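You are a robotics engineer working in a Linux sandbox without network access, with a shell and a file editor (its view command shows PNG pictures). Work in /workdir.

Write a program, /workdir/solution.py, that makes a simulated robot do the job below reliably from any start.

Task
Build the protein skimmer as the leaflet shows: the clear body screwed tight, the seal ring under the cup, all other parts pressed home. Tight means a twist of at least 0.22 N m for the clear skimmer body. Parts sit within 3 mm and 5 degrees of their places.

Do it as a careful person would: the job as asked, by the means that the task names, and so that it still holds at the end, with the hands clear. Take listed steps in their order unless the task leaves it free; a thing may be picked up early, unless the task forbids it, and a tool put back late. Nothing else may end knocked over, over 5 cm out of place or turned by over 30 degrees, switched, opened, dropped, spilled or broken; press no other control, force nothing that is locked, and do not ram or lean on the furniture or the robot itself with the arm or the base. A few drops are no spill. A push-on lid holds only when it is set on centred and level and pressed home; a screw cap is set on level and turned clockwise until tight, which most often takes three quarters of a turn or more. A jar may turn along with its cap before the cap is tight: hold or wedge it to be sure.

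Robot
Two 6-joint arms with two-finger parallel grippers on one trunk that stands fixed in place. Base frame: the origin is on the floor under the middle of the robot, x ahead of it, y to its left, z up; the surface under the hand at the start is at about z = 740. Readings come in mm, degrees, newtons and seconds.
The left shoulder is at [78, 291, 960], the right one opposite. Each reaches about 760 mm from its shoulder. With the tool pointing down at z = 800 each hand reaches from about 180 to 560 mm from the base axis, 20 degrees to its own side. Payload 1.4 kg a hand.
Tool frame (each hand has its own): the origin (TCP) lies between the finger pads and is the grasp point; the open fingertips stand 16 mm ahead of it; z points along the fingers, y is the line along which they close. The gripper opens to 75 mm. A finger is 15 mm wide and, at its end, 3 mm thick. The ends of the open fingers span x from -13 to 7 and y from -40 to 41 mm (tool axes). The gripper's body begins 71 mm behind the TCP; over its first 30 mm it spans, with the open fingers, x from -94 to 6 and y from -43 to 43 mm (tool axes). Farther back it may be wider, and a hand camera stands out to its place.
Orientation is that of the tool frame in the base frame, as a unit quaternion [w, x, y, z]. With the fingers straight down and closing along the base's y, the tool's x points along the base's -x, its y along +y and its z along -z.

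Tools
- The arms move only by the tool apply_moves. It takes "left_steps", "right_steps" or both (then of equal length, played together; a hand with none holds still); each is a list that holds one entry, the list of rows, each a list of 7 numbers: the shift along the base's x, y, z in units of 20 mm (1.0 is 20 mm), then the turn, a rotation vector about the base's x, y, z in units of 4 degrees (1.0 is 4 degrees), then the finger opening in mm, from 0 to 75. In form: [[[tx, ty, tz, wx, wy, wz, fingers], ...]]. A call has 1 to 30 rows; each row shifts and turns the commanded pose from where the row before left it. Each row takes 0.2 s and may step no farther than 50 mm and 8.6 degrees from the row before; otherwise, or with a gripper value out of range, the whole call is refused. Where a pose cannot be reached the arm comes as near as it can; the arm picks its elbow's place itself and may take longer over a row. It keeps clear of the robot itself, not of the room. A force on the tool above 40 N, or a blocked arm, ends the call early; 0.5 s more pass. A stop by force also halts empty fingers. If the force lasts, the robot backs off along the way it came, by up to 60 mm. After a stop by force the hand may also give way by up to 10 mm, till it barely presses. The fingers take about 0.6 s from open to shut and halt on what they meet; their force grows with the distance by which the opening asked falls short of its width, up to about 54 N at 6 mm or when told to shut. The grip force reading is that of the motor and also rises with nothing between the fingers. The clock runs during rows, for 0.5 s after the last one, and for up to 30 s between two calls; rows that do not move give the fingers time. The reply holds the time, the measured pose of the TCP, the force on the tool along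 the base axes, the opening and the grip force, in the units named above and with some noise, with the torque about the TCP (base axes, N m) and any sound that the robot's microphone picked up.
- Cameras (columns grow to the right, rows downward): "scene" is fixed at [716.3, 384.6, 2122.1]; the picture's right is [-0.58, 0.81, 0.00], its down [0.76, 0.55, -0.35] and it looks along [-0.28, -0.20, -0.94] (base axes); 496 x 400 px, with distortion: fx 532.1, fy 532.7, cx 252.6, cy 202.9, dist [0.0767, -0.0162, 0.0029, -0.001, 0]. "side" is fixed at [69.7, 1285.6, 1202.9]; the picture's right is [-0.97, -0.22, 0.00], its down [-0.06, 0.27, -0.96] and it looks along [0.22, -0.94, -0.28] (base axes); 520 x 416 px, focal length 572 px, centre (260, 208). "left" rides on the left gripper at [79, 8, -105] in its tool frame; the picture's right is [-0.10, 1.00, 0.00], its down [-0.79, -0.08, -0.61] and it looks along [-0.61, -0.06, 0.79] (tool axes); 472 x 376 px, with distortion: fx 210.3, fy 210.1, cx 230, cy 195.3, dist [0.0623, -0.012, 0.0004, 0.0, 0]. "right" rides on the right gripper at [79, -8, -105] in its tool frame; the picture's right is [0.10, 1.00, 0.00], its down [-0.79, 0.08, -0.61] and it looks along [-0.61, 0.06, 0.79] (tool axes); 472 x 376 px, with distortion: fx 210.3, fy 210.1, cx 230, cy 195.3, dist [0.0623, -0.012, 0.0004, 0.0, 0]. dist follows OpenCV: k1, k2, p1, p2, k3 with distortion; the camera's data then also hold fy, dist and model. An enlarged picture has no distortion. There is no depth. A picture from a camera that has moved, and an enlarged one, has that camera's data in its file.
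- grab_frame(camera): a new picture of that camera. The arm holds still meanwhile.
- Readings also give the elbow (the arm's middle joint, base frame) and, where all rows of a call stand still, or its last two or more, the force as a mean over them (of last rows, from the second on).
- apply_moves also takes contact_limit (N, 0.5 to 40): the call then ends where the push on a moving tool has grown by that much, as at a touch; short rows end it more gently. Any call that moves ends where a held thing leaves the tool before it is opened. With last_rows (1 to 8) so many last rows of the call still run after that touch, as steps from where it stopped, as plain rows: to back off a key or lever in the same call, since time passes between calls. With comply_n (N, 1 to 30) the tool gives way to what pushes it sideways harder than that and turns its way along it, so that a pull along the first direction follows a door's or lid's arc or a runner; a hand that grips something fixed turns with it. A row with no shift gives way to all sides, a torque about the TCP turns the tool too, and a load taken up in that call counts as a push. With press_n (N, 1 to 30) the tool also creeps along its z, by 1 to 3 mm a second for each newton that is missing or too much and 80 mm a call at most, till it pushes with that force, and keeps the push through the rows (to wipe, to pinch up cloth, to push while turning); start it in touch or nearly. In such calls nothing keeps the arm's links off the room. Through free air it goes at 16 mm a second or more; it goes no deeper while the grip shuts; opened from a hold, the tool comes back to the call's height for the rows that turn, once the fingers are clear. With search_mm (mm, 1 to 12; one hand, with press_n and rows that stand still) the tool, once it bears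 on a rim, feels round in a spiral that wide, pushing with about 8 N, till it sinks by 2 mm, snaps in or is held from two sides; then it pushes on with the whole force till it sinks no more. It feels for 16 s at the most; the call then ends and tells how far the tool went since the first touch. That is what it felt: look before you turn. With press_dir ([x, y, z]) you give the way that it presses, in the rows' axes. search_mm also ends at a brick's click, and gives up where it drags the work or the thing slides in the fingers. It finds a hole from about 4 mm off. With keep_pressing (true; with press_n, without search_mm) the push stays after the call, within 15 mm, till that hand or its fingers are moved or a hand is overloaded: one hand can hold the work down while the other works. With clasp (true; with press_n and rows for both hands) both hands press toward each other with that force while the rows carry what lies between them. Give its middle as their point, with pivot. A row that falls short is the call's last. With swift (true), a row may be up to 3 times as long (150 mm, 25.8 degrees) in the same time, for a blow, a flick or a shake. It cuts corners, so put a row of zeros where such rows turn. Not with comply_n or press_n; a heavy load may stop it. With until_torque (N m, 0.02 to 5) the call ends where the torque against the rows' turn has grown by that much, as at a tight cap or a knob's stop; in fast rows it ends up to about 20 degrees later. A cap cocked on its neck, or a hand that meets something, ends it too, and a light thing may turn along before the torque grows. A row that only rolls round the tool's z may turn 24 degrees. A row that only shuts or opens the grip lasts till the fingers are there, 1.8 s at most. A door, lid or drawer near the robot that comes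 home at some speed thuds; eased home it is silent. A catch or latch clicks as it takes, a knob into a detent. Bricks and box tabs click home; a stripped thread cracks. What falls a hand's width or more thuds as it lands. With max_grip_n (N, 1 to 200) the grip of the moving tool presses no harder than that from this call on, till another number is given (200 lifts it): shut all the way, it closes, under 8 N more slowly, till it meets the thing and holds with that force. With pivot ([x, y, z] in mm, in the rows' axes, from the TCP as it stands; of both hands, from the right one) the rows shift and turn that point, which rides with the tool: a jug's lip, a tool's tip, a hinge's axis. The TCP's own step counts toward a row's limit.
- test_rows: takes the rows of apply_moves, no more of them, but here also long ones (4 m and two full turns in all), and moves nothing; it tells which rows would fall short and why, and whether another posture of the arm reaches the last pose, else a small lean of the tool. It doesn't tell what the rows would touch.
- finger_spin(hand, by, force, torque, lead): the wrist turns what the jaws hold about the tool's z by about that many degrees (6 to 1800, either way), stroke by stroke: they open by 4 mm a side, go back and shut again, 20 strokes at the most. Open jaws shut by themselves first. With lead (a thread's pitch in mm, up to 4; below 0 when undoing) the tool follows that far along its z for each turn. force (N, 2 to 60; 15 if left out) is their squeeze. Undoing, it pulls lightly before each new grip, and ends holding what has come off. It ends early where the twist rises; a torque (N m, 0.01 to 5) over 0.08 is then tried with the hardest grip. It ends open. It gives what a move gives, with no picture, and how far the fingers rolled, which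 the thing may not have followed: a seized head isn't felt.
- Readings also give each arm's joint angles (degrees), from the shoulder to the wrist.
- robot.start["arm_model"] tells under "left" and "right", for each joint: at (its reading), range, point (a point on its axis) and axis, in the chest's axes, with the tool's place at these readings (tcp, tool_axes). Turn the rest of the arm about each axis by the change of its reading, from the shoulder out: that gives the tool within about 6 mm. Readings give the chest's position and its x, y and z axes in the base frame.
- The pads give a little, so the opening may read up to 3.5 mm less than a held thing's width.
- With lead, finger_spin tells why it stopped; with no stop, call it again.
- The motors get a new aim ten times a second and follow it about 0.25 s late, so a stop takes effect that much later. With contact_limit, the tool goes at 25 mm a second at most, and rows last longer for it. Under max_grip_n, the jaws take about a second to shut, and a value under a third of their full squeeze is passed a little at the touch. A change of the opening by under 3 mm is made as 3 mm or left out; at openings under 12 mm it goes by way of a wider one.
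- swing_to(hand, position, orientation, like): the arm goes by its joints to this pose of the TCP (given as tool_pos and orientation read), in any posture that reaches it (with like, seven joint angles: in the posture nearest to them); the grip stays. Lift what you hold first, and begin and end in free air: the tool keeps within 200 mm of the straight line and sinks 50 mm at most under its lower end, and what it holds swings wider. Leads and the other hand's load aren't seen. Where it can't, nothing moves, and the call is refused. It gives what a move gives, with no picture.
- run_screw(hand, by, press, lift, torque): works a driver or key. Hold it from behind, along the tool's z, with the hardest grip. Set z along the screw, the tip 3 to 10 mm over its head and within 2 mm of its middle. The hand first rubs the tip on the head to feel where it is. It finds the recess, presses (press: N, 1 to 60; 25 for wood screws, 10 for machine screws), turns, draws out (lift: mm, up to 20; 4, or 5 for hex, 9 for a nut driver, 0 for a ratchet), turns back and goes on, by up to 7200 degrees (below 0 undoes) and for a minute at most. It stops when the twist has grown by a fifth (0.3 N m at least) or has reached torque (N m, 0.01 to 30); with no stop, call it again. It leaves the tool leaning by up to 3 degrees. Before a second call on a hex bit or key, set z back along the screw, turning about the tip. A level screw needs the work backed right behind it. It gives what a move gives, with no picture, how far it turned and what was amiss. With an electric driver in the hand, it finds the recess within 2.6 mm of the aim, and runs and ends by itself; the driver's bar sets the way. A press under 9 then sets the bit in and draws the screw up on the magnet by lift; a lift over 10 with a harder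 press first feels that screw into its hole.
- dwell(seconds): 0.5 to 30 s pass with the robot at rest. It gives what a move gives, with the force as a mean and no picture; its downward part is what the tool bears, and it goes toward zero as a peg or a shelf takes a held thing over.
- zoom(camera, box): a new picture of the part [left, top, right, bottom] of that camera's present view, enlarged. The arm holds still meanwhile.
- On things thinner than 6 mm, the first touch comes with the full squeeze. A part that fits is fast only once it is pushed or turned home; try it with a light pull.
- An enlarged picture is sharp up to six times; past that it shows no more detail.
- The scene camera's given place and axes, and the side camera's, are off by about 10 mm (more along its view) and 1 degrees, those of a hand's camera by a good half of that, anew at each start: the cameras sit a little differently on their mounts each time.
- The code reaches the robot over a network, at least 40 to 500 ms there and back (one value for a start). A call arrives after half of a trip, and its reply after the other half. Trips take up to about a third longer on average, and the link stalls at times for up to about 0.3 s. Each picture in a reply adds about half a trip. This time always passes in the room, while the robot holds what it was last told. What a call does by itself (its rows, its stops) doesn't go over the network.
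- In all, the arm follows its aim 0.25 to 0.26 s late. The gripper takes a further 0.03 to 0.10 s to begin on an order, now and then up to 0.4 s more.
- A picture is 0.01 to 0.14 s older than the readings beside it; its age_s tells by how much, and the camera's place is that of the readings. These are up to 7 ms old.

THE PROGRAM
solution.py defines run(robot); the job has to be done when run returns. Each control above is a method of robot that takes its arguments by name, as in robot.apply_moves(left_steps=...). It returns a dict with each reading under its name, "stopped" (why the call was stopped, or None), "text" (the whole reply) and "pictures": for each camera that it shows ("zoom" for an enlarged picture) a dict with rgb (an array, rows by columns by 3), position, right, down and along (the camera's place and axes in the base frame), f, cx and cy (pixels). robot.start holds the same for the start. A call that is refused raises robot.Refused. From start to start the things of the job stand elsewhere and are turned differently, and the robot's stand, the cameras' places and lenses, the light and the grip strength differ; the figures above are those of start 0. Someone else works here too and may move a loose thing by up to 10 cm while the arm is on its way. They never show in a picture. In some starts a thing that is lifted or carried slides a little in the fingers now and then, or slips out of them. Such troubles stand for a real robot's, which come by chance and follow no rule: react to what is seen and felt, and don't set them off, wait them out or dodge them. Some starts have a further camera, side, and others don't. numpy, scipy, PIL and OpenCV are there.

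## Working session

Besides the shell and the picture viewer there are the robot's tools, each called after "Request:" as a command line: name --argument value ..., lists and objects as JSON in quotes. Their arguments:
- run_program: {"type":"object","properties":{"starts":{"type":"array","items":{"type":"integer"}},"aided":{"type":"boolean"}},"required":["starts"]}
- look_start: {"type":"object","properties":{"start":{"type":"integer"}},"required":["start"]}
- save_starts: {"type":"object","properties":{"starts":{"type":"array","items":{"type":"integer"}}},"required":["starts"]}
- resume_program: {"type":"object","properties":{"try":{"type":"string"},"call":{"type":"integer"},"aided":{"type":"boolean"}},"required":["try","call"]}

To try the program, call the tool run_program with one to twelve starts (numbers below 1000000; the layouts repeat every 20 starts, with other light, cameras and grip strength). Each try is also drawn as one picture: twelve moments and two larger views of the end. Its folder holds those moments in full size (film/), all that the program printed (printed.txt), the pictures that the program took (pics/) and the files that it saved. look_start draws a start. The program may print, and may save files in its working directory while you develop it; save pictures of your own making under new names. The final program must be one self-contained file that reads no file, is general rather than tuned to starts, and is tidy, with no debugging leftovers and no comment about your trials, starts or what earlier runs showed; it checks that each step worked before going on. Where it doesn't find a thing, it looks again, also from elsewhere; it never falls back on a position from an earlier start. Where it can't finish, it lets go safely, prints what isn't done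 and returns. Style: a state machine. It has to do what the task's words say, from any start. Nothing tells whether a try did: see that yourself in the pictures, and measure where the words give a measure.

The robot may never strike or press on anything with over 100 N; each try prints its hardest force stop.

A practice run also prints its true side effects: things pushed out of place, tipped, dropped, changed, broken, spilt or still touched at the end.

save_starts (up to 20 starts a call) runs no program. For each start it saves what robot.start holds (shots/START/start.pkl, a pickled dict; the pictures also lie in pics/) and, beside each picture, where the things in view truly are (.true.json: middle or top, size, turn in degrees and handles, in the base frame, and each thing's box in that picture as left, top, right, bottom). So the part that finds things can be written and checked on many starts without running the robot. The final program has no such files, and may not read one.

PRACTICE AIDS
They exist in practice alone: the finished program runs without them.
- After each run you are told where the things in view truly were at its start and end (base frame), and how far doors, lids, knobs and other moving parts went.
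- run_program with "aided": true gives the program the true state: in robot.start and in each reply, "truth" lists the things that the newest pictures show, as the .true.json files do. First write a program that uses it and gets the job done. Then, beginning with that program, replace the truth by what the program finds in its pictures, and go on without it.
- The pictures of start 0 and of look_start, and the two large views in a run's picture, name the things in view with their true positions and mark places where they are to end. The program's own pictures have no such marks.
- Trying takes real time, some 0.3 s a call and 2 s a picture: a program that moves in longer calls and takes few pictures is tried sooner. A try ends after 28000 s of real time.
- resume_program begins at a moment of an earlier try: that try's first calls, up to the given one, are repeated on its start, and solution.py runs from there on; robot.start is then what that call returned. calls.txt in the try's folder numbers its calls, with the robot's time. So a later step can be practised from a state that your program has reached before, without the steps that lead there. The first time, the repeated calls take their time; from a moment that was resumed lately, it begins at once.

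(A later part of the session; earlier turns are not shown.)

```bash
cd /workdir && for s in 6 0; do echo "--- $s"; tail -n 9 runs/014_start$s/trace.txt | cut -c1-150; done; sed -n '/== line_up body/,$p' runs/014_start14/trace.txt | cut -c1-150 | sed 's/   */ /g'
```

```text
--- 6
[130]    ~ apply l 4 t226 [356.6 388.9 906.4] F [ 0.6 -0.6  1.1] M [-0.04  0.05  0.04] w 53.20 0.10  
[131]    ~ apply l 4 t227 [355.9 394.8 900.6] F [-0.1  0.5  0.9] M [-0.02  0.    0.02] w 53.20 0.10  
[132]    ~ apply l 4 t229 [356.  394.5 903. ] F [-0.3  0.   0.8] M [-0.03  0.05 -0.02] w 53.20 0.10  
[133]    o look left body 0.69/0/215/0.6
[134]    ~ apply l 4 t231 [356.1 394.8 872.1] F [-0.3  0.3  1.2] M [-0.04  0.03  0.01] w 53.20 0.10  
[135]    o look left body 0.69/0/206/0.5
[135] == grasp body left wall 217 cpu 59
[136]    ~ apply l 2 t233 [355.4 394.3 872. ] F [-0.6  0.4  0.9] M [-0.01 -0.02 -0.02] w 46.90 53.90  
[136] grasp: the fingers have missed the body
--- 0
[137]    ~ apply l 4 t181 [384.7 278.2 901.5] F [-0.6  1.4  0. ] M [ 0.03  0.05 -0.04] w 53.40 0.10  
[138]    ~ apply l 4 t182 [386.4 277.3 899.9] F [0.3 0.3 1.1] M [-0.01  0.01  0.01] w 53.40 0.00  
[139]    ~ apply l 4 t184 [385.1 277.6 901.7] F [-0.8  1.1  0.9] M [0.01 0.02 0.  ] w 53.40 0.10  
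[140]    o look left body 0.79/3/212/1.7
[141]    ~ apply l 4 t185 [384.5 276.2 872.7] F [1.  0.7 0.9] M [ 0.01  0.05 -0.01] w 53.40 0.20  
[142]    o look left body 0.78/0/200/0.2
[142] == grasp body left wall 184 cpu 46
[143]    ~ apply l 2 t187 [383.5 275.9 871.1] F [ 1.3 -0.3  1.6] M [0.04 0.02 0.01] w 46.40 54.00  
[143] grasp: the fingers have missed the body
[133] == line_up body right wall 189 cpu 43
[134] ~ apply r 25 t193 [380.4 -73.2 960.1] F [1.4 1.8 0.5] M [-0.07 0.06 -0.02] w 37.20 55.90 
[135] o look right fingers 0.95/1/91/0.5; body 0.65/0/65/0.0
[136] o look right base 0.92/1/268/1.6
[137] ~ apply l 14 t197 [387.6 138.2 939.2] F [-1.9 1.1 1.3] M [ 0.03 0.01 -0.03] w 75.00 0.20 
[138] o glance left pipe-; base 0.68/0/156/1.1; body 0.74/0/50/0.8; holder 0.80/0/70/0.9; tube 1.00/1/30/1.4; plate 0.44/0/58/0.2; lid 0.95/0/47/0.
[139] o look right base 0.95/0/216/0.1; body 0.84/0/116/0.2
[140] o look left base 0.82/2/312/1.3; body 0.87/0/105/0.9
[141] ~ apply r 4 t199 [381.5 -74.8 942.5] F [-0.2 -0.4 -0.3] M [-0.07 0.03 0.06] w 37.20 56.20 
[142] ~ apply r 4 t201 [381.6 -74. 941. ] F [-3.1 -3.6 -1.3] M [-0.02 -0.05 0.05] w 37.20 55.60 
[143] ~ apply r 4 t202 [382.4 -75.8 942.3] F [-3.7 -3.5 -2.1] M [-0.01 -0.02 -0.02] w 37.20 55.70 
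[144] ~ apply r 4 t204 [383.7 -74.1 946.6] F [ 1.4 -0.2 -0.9] M [-0.04 -0.01 0.05] w 37.20 55.60 
[145] o look right base 0.96/8/185/2.9; body 0.74/0/200/0.1
[146] o look left base 0.80/4/651/0.6; body 0.84/1/183/0.7
[147] ~ apply r 4 t206 [382.1 -74. 944.3] F [-0.5 -0.5 0.8] M [-0.05 0. 0. ] w 37.20 55.80 
[148] o look right base 0.97/2/211/0.6; body 0.72/0/197/0.2
[149] o look left base 0.81/1/659/0.2; body 0.84/0/186/0.3
[150] ~ apply r 4 t208 [381. -74.6 919.9] F [ 0.5 -0.1 1.3] M [-0.04 -0.02 0.03] w 37.20 55.60 
[151] ~ apply r 4 t209 [380.7 -73.3 920.6] F [-0.5 -1.2 -0.2] M [-0.01 -0.04 0.02] w 37.20 55.90 
[152] ~ apply r 4 t211 [379.3 -72.8 919.5] F [-1.7 -3. -1.4] M [-0.03 -0.03 0. ] w 37.20 55.80 
[153] ~ apply r 4 t212 [382.5 -73. 921.6] F [-0.5 0.5 0.4] M [-0.03 0.04 0.04] w 37.20 55.90 
[154] o look right base 0.97/0/198/0.7; body 0.74/0/208/0.2
[155] o look left base 0.81/1/525/0.3; body 0.81/0/172/0.8
[156] ~ apply r 4 t214 [380.2 -73.2 917.7] F [-3.3 -4.2 -1.7] M [ 0.08 -0.03 0.07] w 37.20 55.50 
[157] ~ apply r 4 t216 [380.9 -74.5 920.2] F [0.7 0.8 0.7] M [-0.02 0.01 0.01] w 37.20 55.70 
[158] ~ apply r 4 t217 [381.8 -73.5 922.8] F [1.4 0.5 1.5] M [-0.03 0.06 0.06] w 37.20 55.60 
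[159] ~ apply r 4 t218 [382.3 -74.1 920.6] F [0.9 0.4 0.3] M [-0.03 0. 0.08] w 37.20 55.40 
[160] o look right base 0.97/1/195/0.7; body 0.73/0/205/0.2
[161] o look left base 0.81/1/511/0.3; body 0.81/0/165/0.8
[162] ~ apply r 4 t220 [381. -73.3 922.7] F [1.4 0.2 0.4] M [0. 0. 0.05] w 37.20 55.80 
[163] ~ apply r 4 t222 [380.6 -73.6 919.2] F [-0.9 -1.8 -0.7] M [-0.08 0.01 0.04] w 37.20 55.20 
[164] ~ apply r 4 t223 [380.6 -75.3 917.8] F [0.7 0.4 0.3] M [-0.02 -0.02 0.04] w 37.20 55.80 
[165] ~ apply r 4 t225 [380.8 -73.8 922.7] F [ 0.5 -0.1 0.3] M [-0.04 -0.02 0.03] w 37.20 55.80 
[166] o look right base 0.97/0/218/0.4; body 0.75/0/210/0.2
[167] o look left base 0.78/1/568/0.3; body 0.82/0/169/0.7
[168] ~ apply r 4 t227 [381.8 -73.4 921. ] F [ 1. -0.2 0.9] M [-0.05 0. 0.03] w 37.20 55.60 
[169] ~ apply r 4 t228 [380.1 -73. 918.2] F [0.4 0.7 0.3] M [-0.01 0.01 0.04] w 37.20 56.20 
[170] ~ apply r 4 t230 [380.8 -74.5 918.8] F [-2.8 -2.4 -1.1] M [-0.03 -0.03 0.01] w 37.20 56.20 
[171] ~ apply r 4 t231 [381.3 -72.5 921.1] F [1.3 0.2 1.3] M [-0.05 0.02 0.02] w 37.20 55.80 
[172] o look right base 0.97/0/217/0.3; body 0.73/0/205/0.1
[173] o look left base 0.80/0/506/0.3; body 0.79/0/161/0.7
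[173] truth [379.0, -72.0, 856.0] 0 -116.00 [788.0, 924.0] base [379.0, -73.0, 773.0] 118.00 0
[173] == screw body right wall 238 cpu 46
[174] ~ apply r 6 t234 [380.4 -73.4 911.5] F [ 1.5 -0.1 2.5] M [0. 0.35 0.06] w 37.20 55.10 
[174] entered (0.13, 5.53, 0.17)
[175] ~ apply r 4 t235 [380.4 -74. 909.7] F [-1.7 -0.3 13.1] M [-0.28 0.26 -0.03] w 37.20 56.00 
[176] o look right base 0.97/9/219/2.4; body 0.75/1/213/0.2
[177] o look left base 0.76/0/443/0.1; body 0.74/4/144/1.6
[177] seen (0.24, 5.01, 0.32)
[178] ~ apply r 8 t239 [380.3 -75.1 909.8] F [-0.2 -0.6 14.5] M [0.05 0.23 0.09] w 37.20 55.80 
[178] turned -80.40 (0.62, 4.54, 0.20)
[179] ~ apply r 8 t241 [379.5 -75.3 910.2] F [ 1.9 0.4 13.2] M [ 0.13 -0.14 0.06] w 37.20 55.10 
[179] turned -104.42 (0.78, 4.42, 0.08)
[180] ~ apply r 8 t244 [378.6 -75.8 909.9] F [-3.7 -0.3 12.1] M [-0.1 -0.05 0.08] w 37.20 55.70 
[180] turned -128.23 (1.07, 3.70, 0.17)
[181] ~ apply r 8 t246 [377.7 -75.5 910.3] F [ 4.9 2.8 16.7] M [0.04 0.23 0.1 ] w 37.20 56.00 
[181] turned -152.06 (2.02, 3.79, 0.33)
[182] ~ apply r 8 t249 [377.1 -74.9 910.3] F [ 3.2 2.8 14.2] M [-0.14 0.19 0.09] w 37.20 56.10 
[182] turned -176.00 (2.59, 3.69, 0.22)
[183] ~ apply r 8 t251 [376.6 -74.4 909.9] F [ 1.4 1.6 10.7] M [-0.31 0.23 0.09] w 37.20 55.40 
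[183] turned 159.74 (3.64, 3.32, 0.43)
[184] o look right base 0.91/2/263/3.6; body 0.87/0/113/0.2
[185] o look left base 0.85/0/251/0.6; body 0.95/1/131/1.4
[185] base [378.41 -73.26] 117.61 (0.16, 4.01, 0.06)
[186] ~ apply r 4 t253 [376.3 -73.9 912. ] F [ 0.6 1.9 -1.5] M [-0.3 0.13 0.07] w 37.20 55.50 
[187] ~ apply r 2 t254 [377.4 -73.2 912.9] F [ 0.2 0.1 -0.7] M [0.01 0.02 0.03] w 53.00 0.00 
[188] ~ apply r 9 t257 [377.5 -75.6 915.7] F [-2.6 -2.4 -0.9] M [ 0.04 -0.01 -0.11] w 53.00 0.10 
[189] ~ apply r 4 t258 [377.7 -75.6 916.3] F [0.2 0.6 1.1] M [-0.03 -0.01 0.02] w 53.00 0.10 
[190] ~ apply r 4 t260 [378.9 -75.5 913.8] F [0.4 0.5 1.2] M [-0.04 0.01 0.01] w 53.00 0.10 
[191] ~ apply r 4 t261 [376.2 -75. 911.4] F [-0.5 -0.3 0.9] M [-0.05 0.02 0.03] w 53.00 0.10 
[192] ~ apply r 2 t262 [375.4 -74.2 911.5] F [-0.6 -1.2 0.2] M [0.06 0.02 0.03] w 36.70 55.70 
[193] ~ apply r 4 t264 [375.7 -74.1 909.8] F [ 0.3 -0.4 14.4] M [ 0.35 -0.15 0.02] w 36.70 56.20 
[194] ~ apply r 8 t266 [375.8 -73.8 909.7] F [ 1.6 0.7 14.3] M [ 0.21 -0.29 0.06] w 36.70 55.90 
[194] turned 176.03 (1.87, 4.17, 0.24)
[195] ~ apply r 8 t268 [375.7 -72.8 909.3] F [ 2.9 1.7 16.1] M [-0.21 0.08 0.07] w 36.50 55.90 
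[195] turned 152.07 (2.88, 3.89, 0.50)
[196] ~ apply r 8 t270 [376.1 -71.6 908.8] F [ 0.5 1.4 13.3] M [-0.39 0.4 0.07] w 36.50 55.60 
[196] turned 128.13 (3.00, 3.57, 0.41)
[197] ~ apply r 8 t273 [376.2 -68.9 908.5] F [ 2. 0.7 16.3] M [-0.27 -0.02 0.07] w 36.50 55.80 
[197] turned 104.50 (1.37, 3.56, 0.19)
[198] o look right base 0.97/0/154/1.4; body 0.85/1/90/1.3
[199] o look left base 0.84/1/250/0.5; body 0.94/0/142/0.9
[199] base [378.61 -73.01] 117.67 (0.70, 3.38, 0.12)
[200] ~ apply r 4 t275 [375.2 -68.4 910.4] F [2.5 0.8 1.8] M [-0.14 0.21 0.11] w 36.50 55.90 
[201] ~ apply r 2 t276 [373.5 -69.2 910. ] F [ 1.4 1. -0.2] M [ 0.04 -0.05 0.01] w 53.50 0.00 
[202] ~ apply r 17 t280 [373.1 -75.7 910.1] F [-1.5 -0.2 -0.7] M [ 0.03 0.02 -0.04] w 53.50 0.10 
[203] ~ apply r 4 t281 [373.2 -72.4 910.6] F [-3. -2.5 -0.2] M [0.04 0.02 0.04] w 53.50 0.00 
[204] ~ apply r 4 t283 [373.2 -77. 910.8] F [ 0.8 -0.1 2.7] M [ 0.12 -0.05 -0.02] w 53.50 0.10 
[205] ~ apply r 4 t284 [375.6 -75.1 910.3] F [ 2.6 -0.1 2.7] M [ 0.08 -0.03 -0.01] w 53.50 0.00 
[206] ~ apply r 2 t286 [375. -73.4 910.9] F [2.3 1.5 3.1] M [-0.14 0.2 0. ] w 37.20 55.60 
[207] ~ apply r 4 t287 [375.4 -73.5 909.5] F [ 0.3 -0.8 13.4] M [ 0.43 -0.23 -0.08] w 37.20 56.10 
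[208] ~ apply r 8 t290 [375.9 -73.5 909.1] F [ 1. 1.1 14.4] M [ 0.16 -0.36 0.07] w 37.20 55.40 
[208] turned 161.03 (1.48, 3.49, 0.32)
[209] ~ apply r 8 t293 [376.1 -72.7 908.7] F [ 4.2 3.1 14.3] M [-0.27 0.25 0.09] w 37.20 55.50 
[209] turned 136.94 (2.46, 3.29, 0.41)
[210] ~ apply r 8 t295 [376.4 -71.4 908.1] F [ 3.8 3.7 14.2] M [-0.51 0.4 0.09] w 37.20 55.50 
[210] turned 112.56 (1.82, 2.97, 0.14)
[211] o look right base 0.97/1/168/2.5; body 0.84/0/93/0.3
[212] o look left base 0.82/1/244/0.6; body 0.92/1/137/1.0
[212] base [378.13 -72.97] 117.84 (0.54, 2.69, 0.29)
[213] ~ apply r 4 t297 [376.7 -70.8 909.6] F [-4.1 -0.5 -0.3] M [ 0.01 -0.32 0.03] w 37.20 55.60 
[214] ~ apply r 2 t298 [377.3 -71.9 909.8] F [-2.5 -0.5 0.8] M [0.03 0.02 0.01] w 53.20 0.00 
[215] ~ apply r 12 t301 [374.9 -75.6 911. ] F [-0.9 -1.3 -0.7] M [-0.02 0.02 -0.03] w 53.20 0.00 
[216] ~ apply r 4 t302 [374.5 -73.4 911. ] F [2. 0.4 1. ] M [-0.02 -0.01 0.05] w 53.20 0.10 
[217] ~ apply r 4 t304 [375.4 -73.6 909.9] F [-3.6 -2.3 -0.5] M [-0.05 -0.04 -0.02] w 53.20 0.00 
[218] ~ apply r 2 t306 [375.4 -72.1 910.3] F [3.4 0.3 2.5] M [-0.05 0.14 0.02] w 37.00 56.00 
[219] ~ apply r 4 t307 [375.9 -72.4 908.5] F [-2.5 -3.2 12.2] M [ 0.59 -0.28 -0.04] w 37.00 55.90 
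[220] ~ apply r 8 t310 [376.9 -73.2 908.2] F [ 1.6 0.7 13.6] M [ 0.35 -0.28 0.04] w 37.00 55.90 
[220] turned 143.29 (3.59, 2.28, 0.35)
[221] ~ apply r 8 t312 [376.9 -72.3 907.8] F [ 3.9 1.7 15.1] M [-0.26 0.2 0.09] w 37.00 55.80 
[221] turned 119.42 (3.75, 2.19, 0.41)
[222] ~ apply r 8 t314 [376.3 -70.1 907.2] F [ 0. -2.2 13.6] M [ 0.1 -0.4 0.11] w 37.00 56.50 
[222] turned 96.36 (2.81, 1.96, 0.59)
[223] o look right base 0.95/0/173/1.2; body 0.80/1/89/1.9
[224] o look left base 0.85/0/243/0.5; body 0.93/1/135/1.8
[224] base [378.22 -72.74] 117.93 (0.73, 1.97, 0.17)
[225] ~ apply r 4 t316 [376.7 -69.4 909.1] F [3. 0.4 1. ] M [ 0.2 0. -0.03] w 37.00 55.50 
[226] ~ apply r 2 t318 [375.5 -69.8 909.3] F [ 0.5 -1. 0.2] M [0.03 0.06 0.04] w 53.00 0.10 
[227] ~ apply r 16 t322 [374.8 -73.1 909.6] F [-3.4 -3.7 -1.8] M [ 0.04 -0.01 -0.02] w 53.00 0.10 
[228] ~ apply r 4 t323 [375.7 -72.6 909. ] F [-3.3 -1.8 -0.1] M [-0.04 0.02 0.02] w 53.00 0.00 
[229] ~ apply r 4 t324 [375.3 -72.3 910.1] F [ 0.6 -0.4 0.9] M [-0.01 -0.02 0.03] w 53.00 0.10 
[230] ~ apply r 2 t326 [375. -72. 910.] F [ 0.8 -1. 2.1] M [-0.04 0.04 0.09] w 36.70 56.00 
[231] ~ apply r 4 t328 [376.1 -72.7 908.4] F [-2.2 -1.7 11.9] M [ 0.55 -0.43 -0.02] w 36.70 55.70 
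[231] truth [378.0, -72.0, 843.0] 0 -139.00 [775.0, 910.0] base [378.0, -72.0, 773.0] 118.00 0
[231] == release body right wall 346 cpu 48
[232] ~ apply r 2 t329 [374.2 -78.9 908.9] F [-1.4 -2.6 12.2] M [ 0.32 -0.16 -0.04] w 53.50 0.10 
[233] ~ apply r 8 t331 [375.3 -77.9 955.3] F [-6.3 -3.3 -2.9] M [ 0.07 -0.03 -0.02] w 53.70 0.00 
[234] o look right base 0.93/1/311/2.0; body 0.84/0/136/1.5
[235] o look left base 0.86/0/234/0.7; body 0.96/5/146/1.8
[236] o look right base 0.76/1/215/1.2; body 0.82/1/284/0.8
[237] o look left base 0.77/0/417/0.2; body 0.84/3/176/1.5
[237] released body (0.89, 2.15, 0.40)
[237] truth [378.0, -72.0, 843.0] 0 -138.00 [775.0, 910.0] base [378.0, -72.0, 773.0] 118.00 0
[237] == choose body right wall 351 cpu 49
[237] == reach ring right wall 351 cpu 49
[238] ~ apply l 14 t336 [ 150.3 522.8 1017.9] F [ 0.9 -0.3 -2.8] M [0.01 0.01 0.05] w 75.00 0.10 
[239] ~ apply r 14 t339 [ 490.3 -275.4 864.2] F [-3.8 -1. 0.8] M [ 0.04 0. -0.04] w 65.80 0.00 
[240] o glance right holder 0.86/0/80/1.4; tube 0.97/0/30/0.5; base 0.78/0/98/0.8; body 0.86/1/58/1.0; cup-; ring 0.74/1/124/0.8; lid 0.91/0/35/0.2
[241] o look right ring 0.74/3/616/0.9
[242] ~ apply r 1 t341 [ 493.5 -275.4 821.9] F [4.2 0.2 0.9] M [ 0.05 0.06 -0.03] w 65.80 0.00 
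[243] o look right ring 0.80/1/657/0.9
[244] ~ apply r 4 t342 [ 491.3 -276. 799.8] F [4. 1.4 1.2] M [0.06 0.05 0.05] w 65.80 0.00 
[245] ~ apply r 4 t344 [ 487.5 -276.1 795.7] F [4. 0. 0.1] M [ 0.05 -0.02 0.01] w 65.80 0.00 
[246] ~ apply r 4 t345 [ 491.4 -275.4 801.1] F [-2.4 1.1 2.4] M [ 0.03 0.06 -0.04] w 65.80 0.10 
[247] o look right ring 0.81/6/683/2.4
[248] ~ apply r 4 t347 [ 490.2 -277.7 771.8] F [0.8 1.2 0.9] M [ 0.01 0.02 -0.01] w 65.80 0.10 
[249] o look right ring 0.88/1/675/0.5
[249] == grasp ring right wall 361 cpu 50
[250] ~ apply r 2 t350 [ 489.7 -278.4 769.9] F [-3. -0.2 0.8] M [ 0.03 -0.02 -0.01] w 41.10 1.30 
[250] grasp: the fingers have missed the ring
```

```bash
cd /workdir && wc -l src/*.py && cat dev.sh build.sh && cat src/a_geom.py src/c_shapes.py
```

```text
   208 src/a_geom.py
   199 src/b_solids.py
   102 src/c_shapes.py
   215 src/d_vision.py
   160 src/e_search.py
   196 src/f_belief.py
   181 src/g_arm.py
   153 src/h_eyes.py
   300 src/i_plan.py
   329 src/j_job.py
   123 src/z_dev.py
  2166 total
#!/bin/bash
# usage: dev.sh 'python option lines' -> solution.py with the development wrapper
cd /workdir; python3 - "$1" <<'P'
import sys
open('tmp/z.py','w').write(open('src/z_dev.py').read().replace('#OPTIONS',sys.argv[1]))
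P
./build.sh src/[a-y]_*.py tmp/z.py
#!/bin/bash
# usage: build.sh file... -> solution.py
cd /workdir; for f in "$@"; do cat $f; echo; echo; done | sed -e :a -e '/^\n*$/{$d;N;ba' -e '}' > solution.py; python3 -c "import ast;ast.parse(open('/workdir/solution.py').read())"
"""Builds the protein skimmer with two soft arms.

The parts are known by their shapes. Their outlines are fitted to the pictures, and one Kalman filter
turns these fits into the poses of the parts and the errors of the arms and cameras. A state machine
(see Assembly) picks each part, lines it up by sight, presses or screws it home and checks the result.
"""
import collections
import copy
import functools
import heapq
import itertools
import math
from typing import NamedTuple, Optional

import cv2
import numpy as np
from scipy.spatial import ConvexHull
from scipy.spatial.distance import cdist
from scipy.spatial.transform import Rotation

# ------------------------------------------------------------------ geometry
# Lengths are in mm, angles in radians, poses are 4 x 4 matrices; most functions also take stacks of them.

DEG = math.pi / 180
TABLE = 740.0
EX, EY, EZ = np.eye(3)
LEVEL = np.array([1.0, 1.0, 0.0])


def vec(*values):
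    return np.array(values, float)


def norm(v):
    return np.linalg.norm(v, axis=-1)


def unit(v):
    return v / np.maximum(norm(v), 1e-12)[..., None]


def cross(a, b):
    return np.stack([a[..., 1] * b[..., 2] - a[..., 2] * b[..., 1],
                     a[..., 2] * b[..., 0] - a[..., 0] * b[..., 2],
                     a[..., 0] * b[..., 1] - a[..., 1] * b[..., 0]], -1)


def wrap(angle):
    return (angle + math.pi) % (2 * math.pi) - math.pi


def heading(angle):
    return np.stack([np.cos(angle), np.sin(angle), 0 * angle], -1)


def azimuth(v):
    return np.arctan2(v[..., 1], v[..., 0])


def angle_between(a, b):
    return np.arctan2(norm(cross(a, b)), (a * b).sum(-1))


def rot(turn):
    return cv2.Rodrigues(np.array(turn, float))[0]


def rotvec(R):
    return Rotation.from_matrix(R[..., :3, :3]).as_rotvec()


def turn_onto(a, b):
    """The shortest rotation that takes direction a to direction b."""
    across = cross(a, b)
    if norm(across) < 1e-9:
        across = cross(a, vec(0.6, 0.8, 0) if abs(a[2]) > 0.5 else EZ)
    return rot(unit(across) * angle_between(a, b))


def pose(p=(0, 0, 0), R=np.eye(3)):
    T = np.zeros(np.broadcast_shapes(np.shape(p)[:-1], R.shape[:-2]) + (4, 4))
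    T[..., :3, :3], T[..., :3, 3], T[..., 3, 3] = R, p, 1
    return T


def spin(axis, angle):
    """The pose that is turned about the x, y or z axis (0, 1 or 2)."""
    T = np.zeros(np.shape(angle) + (4, 4)) + np.eye(4)
    i, j = (axis + 1) % 3, (axis + 2) % 3
    T[..., i, i] = T[..., j, j] = np.cos(angle)
    T[..., j, i], T[..., i, j] = np.sin(angle), -np.sin(angle)
    return T


def inv(T):
    R = np.swapaxes(T[..., :3, :3], -1, -2)
    return pose(-(R @ T[..., :3, 3:])[..., 0], R)


def at(T, points):
    """Where points that are given in the frame T lie."""
    points = np.asarray(points, float)
    if points.ndim == 1:
        return T[..., :3, :3] @ points + T[..., :3, 3]
    return points @ np.swapaxes(T[..., :3, :3], -1, -2) + T[..., None, :3, 3]


def shifted(T, shift):
    return pose(T[..., :3, 3] + shift, T[..., :3, :3])


def turned(T, R, about):
    return pose(about - R @ about, R) @ T


def twisted(T, twist, about):
    """T turned about a point by the last three values, and shifted by the first three."""
    return shifted(turned(T, rot(twist[3:]), about), twist[:3])


def twist_between(A, B, about):
    """The twist about a point that takes pose A to pose B."""
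    step = B @ inv(A)
    return np.r_[at(step, about) - about, rotvec(step)]


def moved_pivot(old, new):
    """The matrix that restates a twist about one point as a twist about another."""
    M = np.eye(6)
    M[:3, 3:] = cross(np.eye(3), new - old).T
    return M


def standing(x, y, z=TABLE, yaw=0.0):
    return pose((x, y, z)) @ spin(2, yaw)


def blend(A, B, s):
    return twisted(A, s * twist_between(A, B, A[:3, 3]), A[:3, 3])


def gap(A, B):
    """Distance and angle between two poses."""
    return norm(A[..., :3, 3] - B[..., :3, 3]), norm(rotvec(B @ inv(A)))


def tool_pose(p, facing, lean):
    """A tool pose with level jaws, the fingers leaning from straight down toward `facing`."""
    return pose(p) @ spin(2, facing) @ spin(1, math.pi - lean)


# ------------------------------------------------------------------ kinematics
# Joints: shoulder yaw, three pitches, wrist yaw, roll.

SHOULDER = {"left": vec(60, 300, 960), "right": vec(60, -300, 960)}
SHOULDER_OUT, UPPER_ARM, FOREARM, WRIST_LINK = 20.0, 264.0, (245.0, 60.0), 74.0
WRIST_IN_TOOL = vec(-44, 0, -166.3)
JOINT_LOW = vec(-140, -88, 2, -88, -88, -118) * DEG
JOINT_HIGH = vec(140, 118, 175, 88, 88, 118) * DEG


def chain(side, q):
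    """The tool's pose, a point on each joint's axis, and these axes."""
    q = np.moveaxis(q, -1, 0)
    turret = pose(SHOULDER[side]) @ spin(2, q[0])
    upper = turret @ pose((SHOULDER_OUT, 0, 0)) @ spin(1, q[1])
    fore = upper @ pose((0, 0, UPPER_ARM)) @ spin(1, q[2] - math.pi / 2)
    link = fore @ pose((FOREARM[0], 0, FOREARM[1])) @ spin(1, q[3] - math.pi / 2)
    wrist = link @ pose((0, 0, -WRIST_LINK)) @ spin(0, q[4])
    hand = wrist @ spin(2, -q[5]) @ spin(1, math.pi)
    frames = (turret, upper, fore, link, wrist, hand)
    points = np.stack([frame[..., :3, 3] for frame in frames], -2)
    axes = np.stack([frame[..., :3, k] for frame, k in zip(frames, (2, 1, 1, 1, 0, 2))], -2)
    return hand @ pose(-WRIST_IN_TOOL), points, axes


def forward(side, q):
    return chain(side, q)[0]


def jacobian(side, q):
    """Shift (rows 0 to 2) and turn (rows 3 to 5) of the tool for each joint."""
    T, points, axes = chain(side, q)
    return np.vstack([cross(axes, T[:3, 3] - points).T, axes.T])


def joints(side, T):
    """Joint angles for a tool pose, without regard to their limits; the elbow is straight if it lies too far."""
    w = at(T, WRIST_IN_TOOL) - SHOULDER[side]
    yaw = azimuth(w)
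    R = spin(2, -yaw) @ T
    swing = np.arcsin(np.clip(R[..., 1, 2], -1, 1))
    pitch = np.arctan2(-R[..., 0, 2], -R[..., 2, 2])
    R = spin(0, -swing) @ spin(1, -pitch) @ R
    out = norm(w[..., :2]) - SHOULDER_OUT + WRIST_LINK * np.sin(pitch)
    up = w[..., 2] + WRIST_LINK * np.cos(pitch)
    fore = math.hypot(*FOREARM)
    c = np.clip((out ** 2 + up ** 2 - UPPER_ARM ** 2 - fore ** 2) / (2 * UPPER_ARM * fore), -1, 1)
    bend = np.arccos(c)
    shoulder = np.arctan2(out, up) - np.arctan2(fore * np.sin(bend), UPPER_ARM + fore * c)
    elbow = bend + math.atan2(FOREARM[1], FOREARM[0])
    return np.stack([yaw, shoulder, elbow, wrap(pitch + math.pi - shoulder - elbow), swing,
                     np.arctan2(R[..., 1, 0], -R[..., 0, 0])], -1)


def joint_room(q):
    """How far the nearest joint is from its limit, or the elbow from being stretched."""
    return np.minimum(np.minimum(q - JOINT_LOW, JOINT_HIGH - q).min(-1), (q[..., 2] - 26 * DEG) / 2)
# ------------------------------------------------------------------ the parts
# Each round part has its origin in the middle of the end that goes down, and z along its axis.

PUMP_X, DRAIN_X = -66.0, 68.1
RING_X, TUBE_X = -30.0, 52.0

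SHAPES = {
    "base": [
        box(WHITE, (-92, -50, 0), (92, 50, 10), 2.4),
        Lathe(WHITE, [(0, 10), (39.2, 10), (39.2, 31.5), (33.6, 31.5), (33.6, 41.7), (32.3, 43), (29.9, 43),
                      (29.9, 32), (10, 32), (10, 45.8), (5, 45.8), (5, 58.6), (3.6, 60), (0, 60)]),
        Lathe(WHITE, [(0, 10), (14, 10), (14, 42), (11.5, 42), (10.2, 40.6), (10.2, 26), (0, 26)],
              pose((DRAIN_X, 0, 0))),
        Lathe(WHITE, [(0, 34), (10, 34), (10, 55), (0, 55)], pose((0, 0, 21)) @ spin(1, 90 * DEG), fitted=False),
        box(BLACK, (-90, -24.9, 9.8), (-42.3, 24.9, 47.9), 4.4),
        Lathe(GREY, [(0, 48), (9, 48), (9, 66), (5.7, 66), (4.5, 64.7), (4.5, 49), (0, 49)], pose((PUMP_X, 0, 0)))],
    "holder": [
        box(WOOD, (-75, -38, 0), (75, 38, 10)),
        box(WOOD, (-63, 9, 10), (3, 14.5, 19), fitted=False),
        box(WOOD, (-63, -14.5, 10), (3, -9, 19), fitted=False),
        Lathe(WOOD, [(5.3, 10), (11.7, 10), (11.7, 28), (5.3, 28)], pose((TUBE_X, 0, 0)))],
    "leaflet": [
        Block(WHITE, [(x, y, z) for x in (-210, 210) for y, z in ((-96.3, 0), (-96.3, 2), (52, 266), (54, 265))]),
        box(WHITE, (-210, -94, 0), (210, 97.5, 2))],
    "plate": [Lathe(RED, [(5.3, 0), (27, 0), (28, 1.2), (28, 4), (9, 4), (9, 20), (5.3, 20)])],
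    "body": [
        Lathe(WHITE, [(34.3, 0), (39, 0), (39, 12.7), (34.3, 12.7)]),
        Lathe(WHITE, [(19, 112), (24.5, 112), (24.5, 117), (19, 117)]),
        Lathe(CLEAR, [(0, 12.7), (37.3, 12.7), (37.3, 42), (19.1, 100), (18.3, 112), (18.3, 135), (0, 135)])],
    "ring": [Lathe(BLACK, [(22 + 2.1 * math.sin(a), 2 - 2.1 * math.cos(a))
                           for a in np.arange(22.5, 360, 45) * DEG])],
    "cup": [
        Lathe(RED, [(18.6, 0), (24.1, 0), (24.1, 14.5), (18.6, 14.5)]),
        Lathe(MILKY, [(0, 14.5), (29.5, 14.5), (29.5, 61.6), (26.45, 61.6), (26.45, 17.5), (0, 17.5)])],
    "lid": [Lathe(RED, [(0, 0), (25.6, 0), (25.6, 6.6), (29.5, 6.6), (29.5, 9.3), (6.5, 9.3), (6.5, 26), (0, 26)])],
    "pipe": [Lathe(GREY, [(7.5, 0), (10, 0), (10, 115), (7.5, 115)])],
    "knob": [Lathe(RED, [(10.3, 0.6), (14, 0.6), (14, 25.3), (12.5, 26.8), (0, 26.8), (0, 16), (10.3, 16)])],
    "tube": [Lathe(BLUE, [(2, 0), (3.9, 0), (3.9, 100), (2, 100)])],
    "muffler": [
        Lathe(WHITE, [(4.3, 14), (4.3, 1.2), (5.5, 0), (11.5, 0), (13, 1.5), (13, 38.1), (0, 38.1), (0, 14)]),
        Lathe(BLACK, [(0, 38.1), (13, 38.1), (13, 40.6), (11.6, 42), (0, 42)])],
}

# The slants of the axis, in degrees from upright, at which a thing can rest on the table; the usual one first.
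RESTS = {"base": (0,), "holder": (0,), "leaflet": (0,), "plate": (0, 140, 180), "body": (99.7, 0), "ring": (0,),
         "cup": (0, 95, 180), "lid": (0, 144, 180), "pipe": (0, 90), "knob": (0, 90, 180), "tube": (90,),
         "muffler": (90, 0, 180)}
ROUND = [name for name, shape in SHAPES.items() if all(isinstance(solid, Lathe) for solid in shape)]


def profile(name):
    return np.vstack([solid.a for solid in SHAPES[name]])


def middle(name):
    return EZ * (profile(name)[:, 1].max() / 2 if name in ROUND else 20.0)


def resting(name, slant, yaw=0.0, spot=(0.0, 0.0)):
    """The pose of a thing that rests on the table with its middle over a spot."""
    T = spin(2, yaw) @ spin(1, slant * DEG)
    lowest = (profile(name) @ vec(-abs(T[2, 0]), T[2, 2])).min() if slant else 0.0
    return shifted(T, vec(*spot, TABLE - lowest) - at(T, middle(name)) * LEVEL)


def finger_shape(opening):
    shape = [box(FINGER, (-94, -48, -101), (6, 48, -66), fitted=False)]
    for sign in (1, -1):
        tip, knee, root, rail = ([(x, sign * (opening / 2 + y), z) for x in xs for y in ys] for z, xs, ys in (
            (16, (-5.2, 6.7), (-0.4, 2.3)), (-9, (-26.5, 6.3), (0.05, 7)),
            (-50, (-66.5, 6.5), (3.5, 23.8)), (-68, (-100, 6.5), (3.5, 24.5))))
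        shape += [Block(FINGER, tip + knee, rounded=True), Block(FINGER, knee + root, rounded=True),
                  Block(FINGER, root + rail, fitted=False)]
    return shape


@functools.cache
def hand_balls(opening):
    """Spheres (x, y, z, radius) in the tool's frame that fill the fingers, the gripper and the camera."""
    balls = [(x, y, -83, 17) for x in (-88, -62, -36, -10) for y in (-30, 0, 30)]
    balls += [(-44, 0, z, 32) for z in (-115, -145, -175, -190)]
    balls += [(x, 0, -127, 13) for x in (0, 22, 44, 66)] + [(88, 0, -122, 27)]
    for z, flare, thick in ((14.6, -6.4, 2.8), (8, -12, 4), (0, -19, 5.3), (-9, -26.5, 7), (-19, -36, 11),
                            (-32, -49, 16.5), (-47, -64, 23), (-62, -92, 25)):
        r = thick / 2
        across = np.linspace(flare + r, 6.6 - r, 2 + int((6.6 - flare - thick) / max(7.0, thick)))
        balls += [(x, sign * (opening / 2 + r), z, r) for x in across for sign in (1, -1)]
    return np.array(balls)


@functools.cache
def skin(name):
    """Small spheres strewn over the edges of a part's hull."""
    points = Thing(SHAPES[name], None).corners()
    ends = points[ConvexHull(points).simplices]
    strewn = np.vstack([ends + s * (np.roll(ends, 1, 1) - ends) for s in np.arange(0, 1, 0.1)]).reshape(-1, 3)
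    strewn = strewn[np.unique(np.round(strewn / 11), axis=0, return_index=True)[1]]
    return np.c_[strewn, np.full(len(strewn), 2.0)]


TRUNK = Thing([box(BLACK, (-80, -445, 800), (165, 445, 866), fitted=False),
               box(BLACK, (-80, -50, 866), (30, 50, 1900), fitted=False)], np.eye(4))
```

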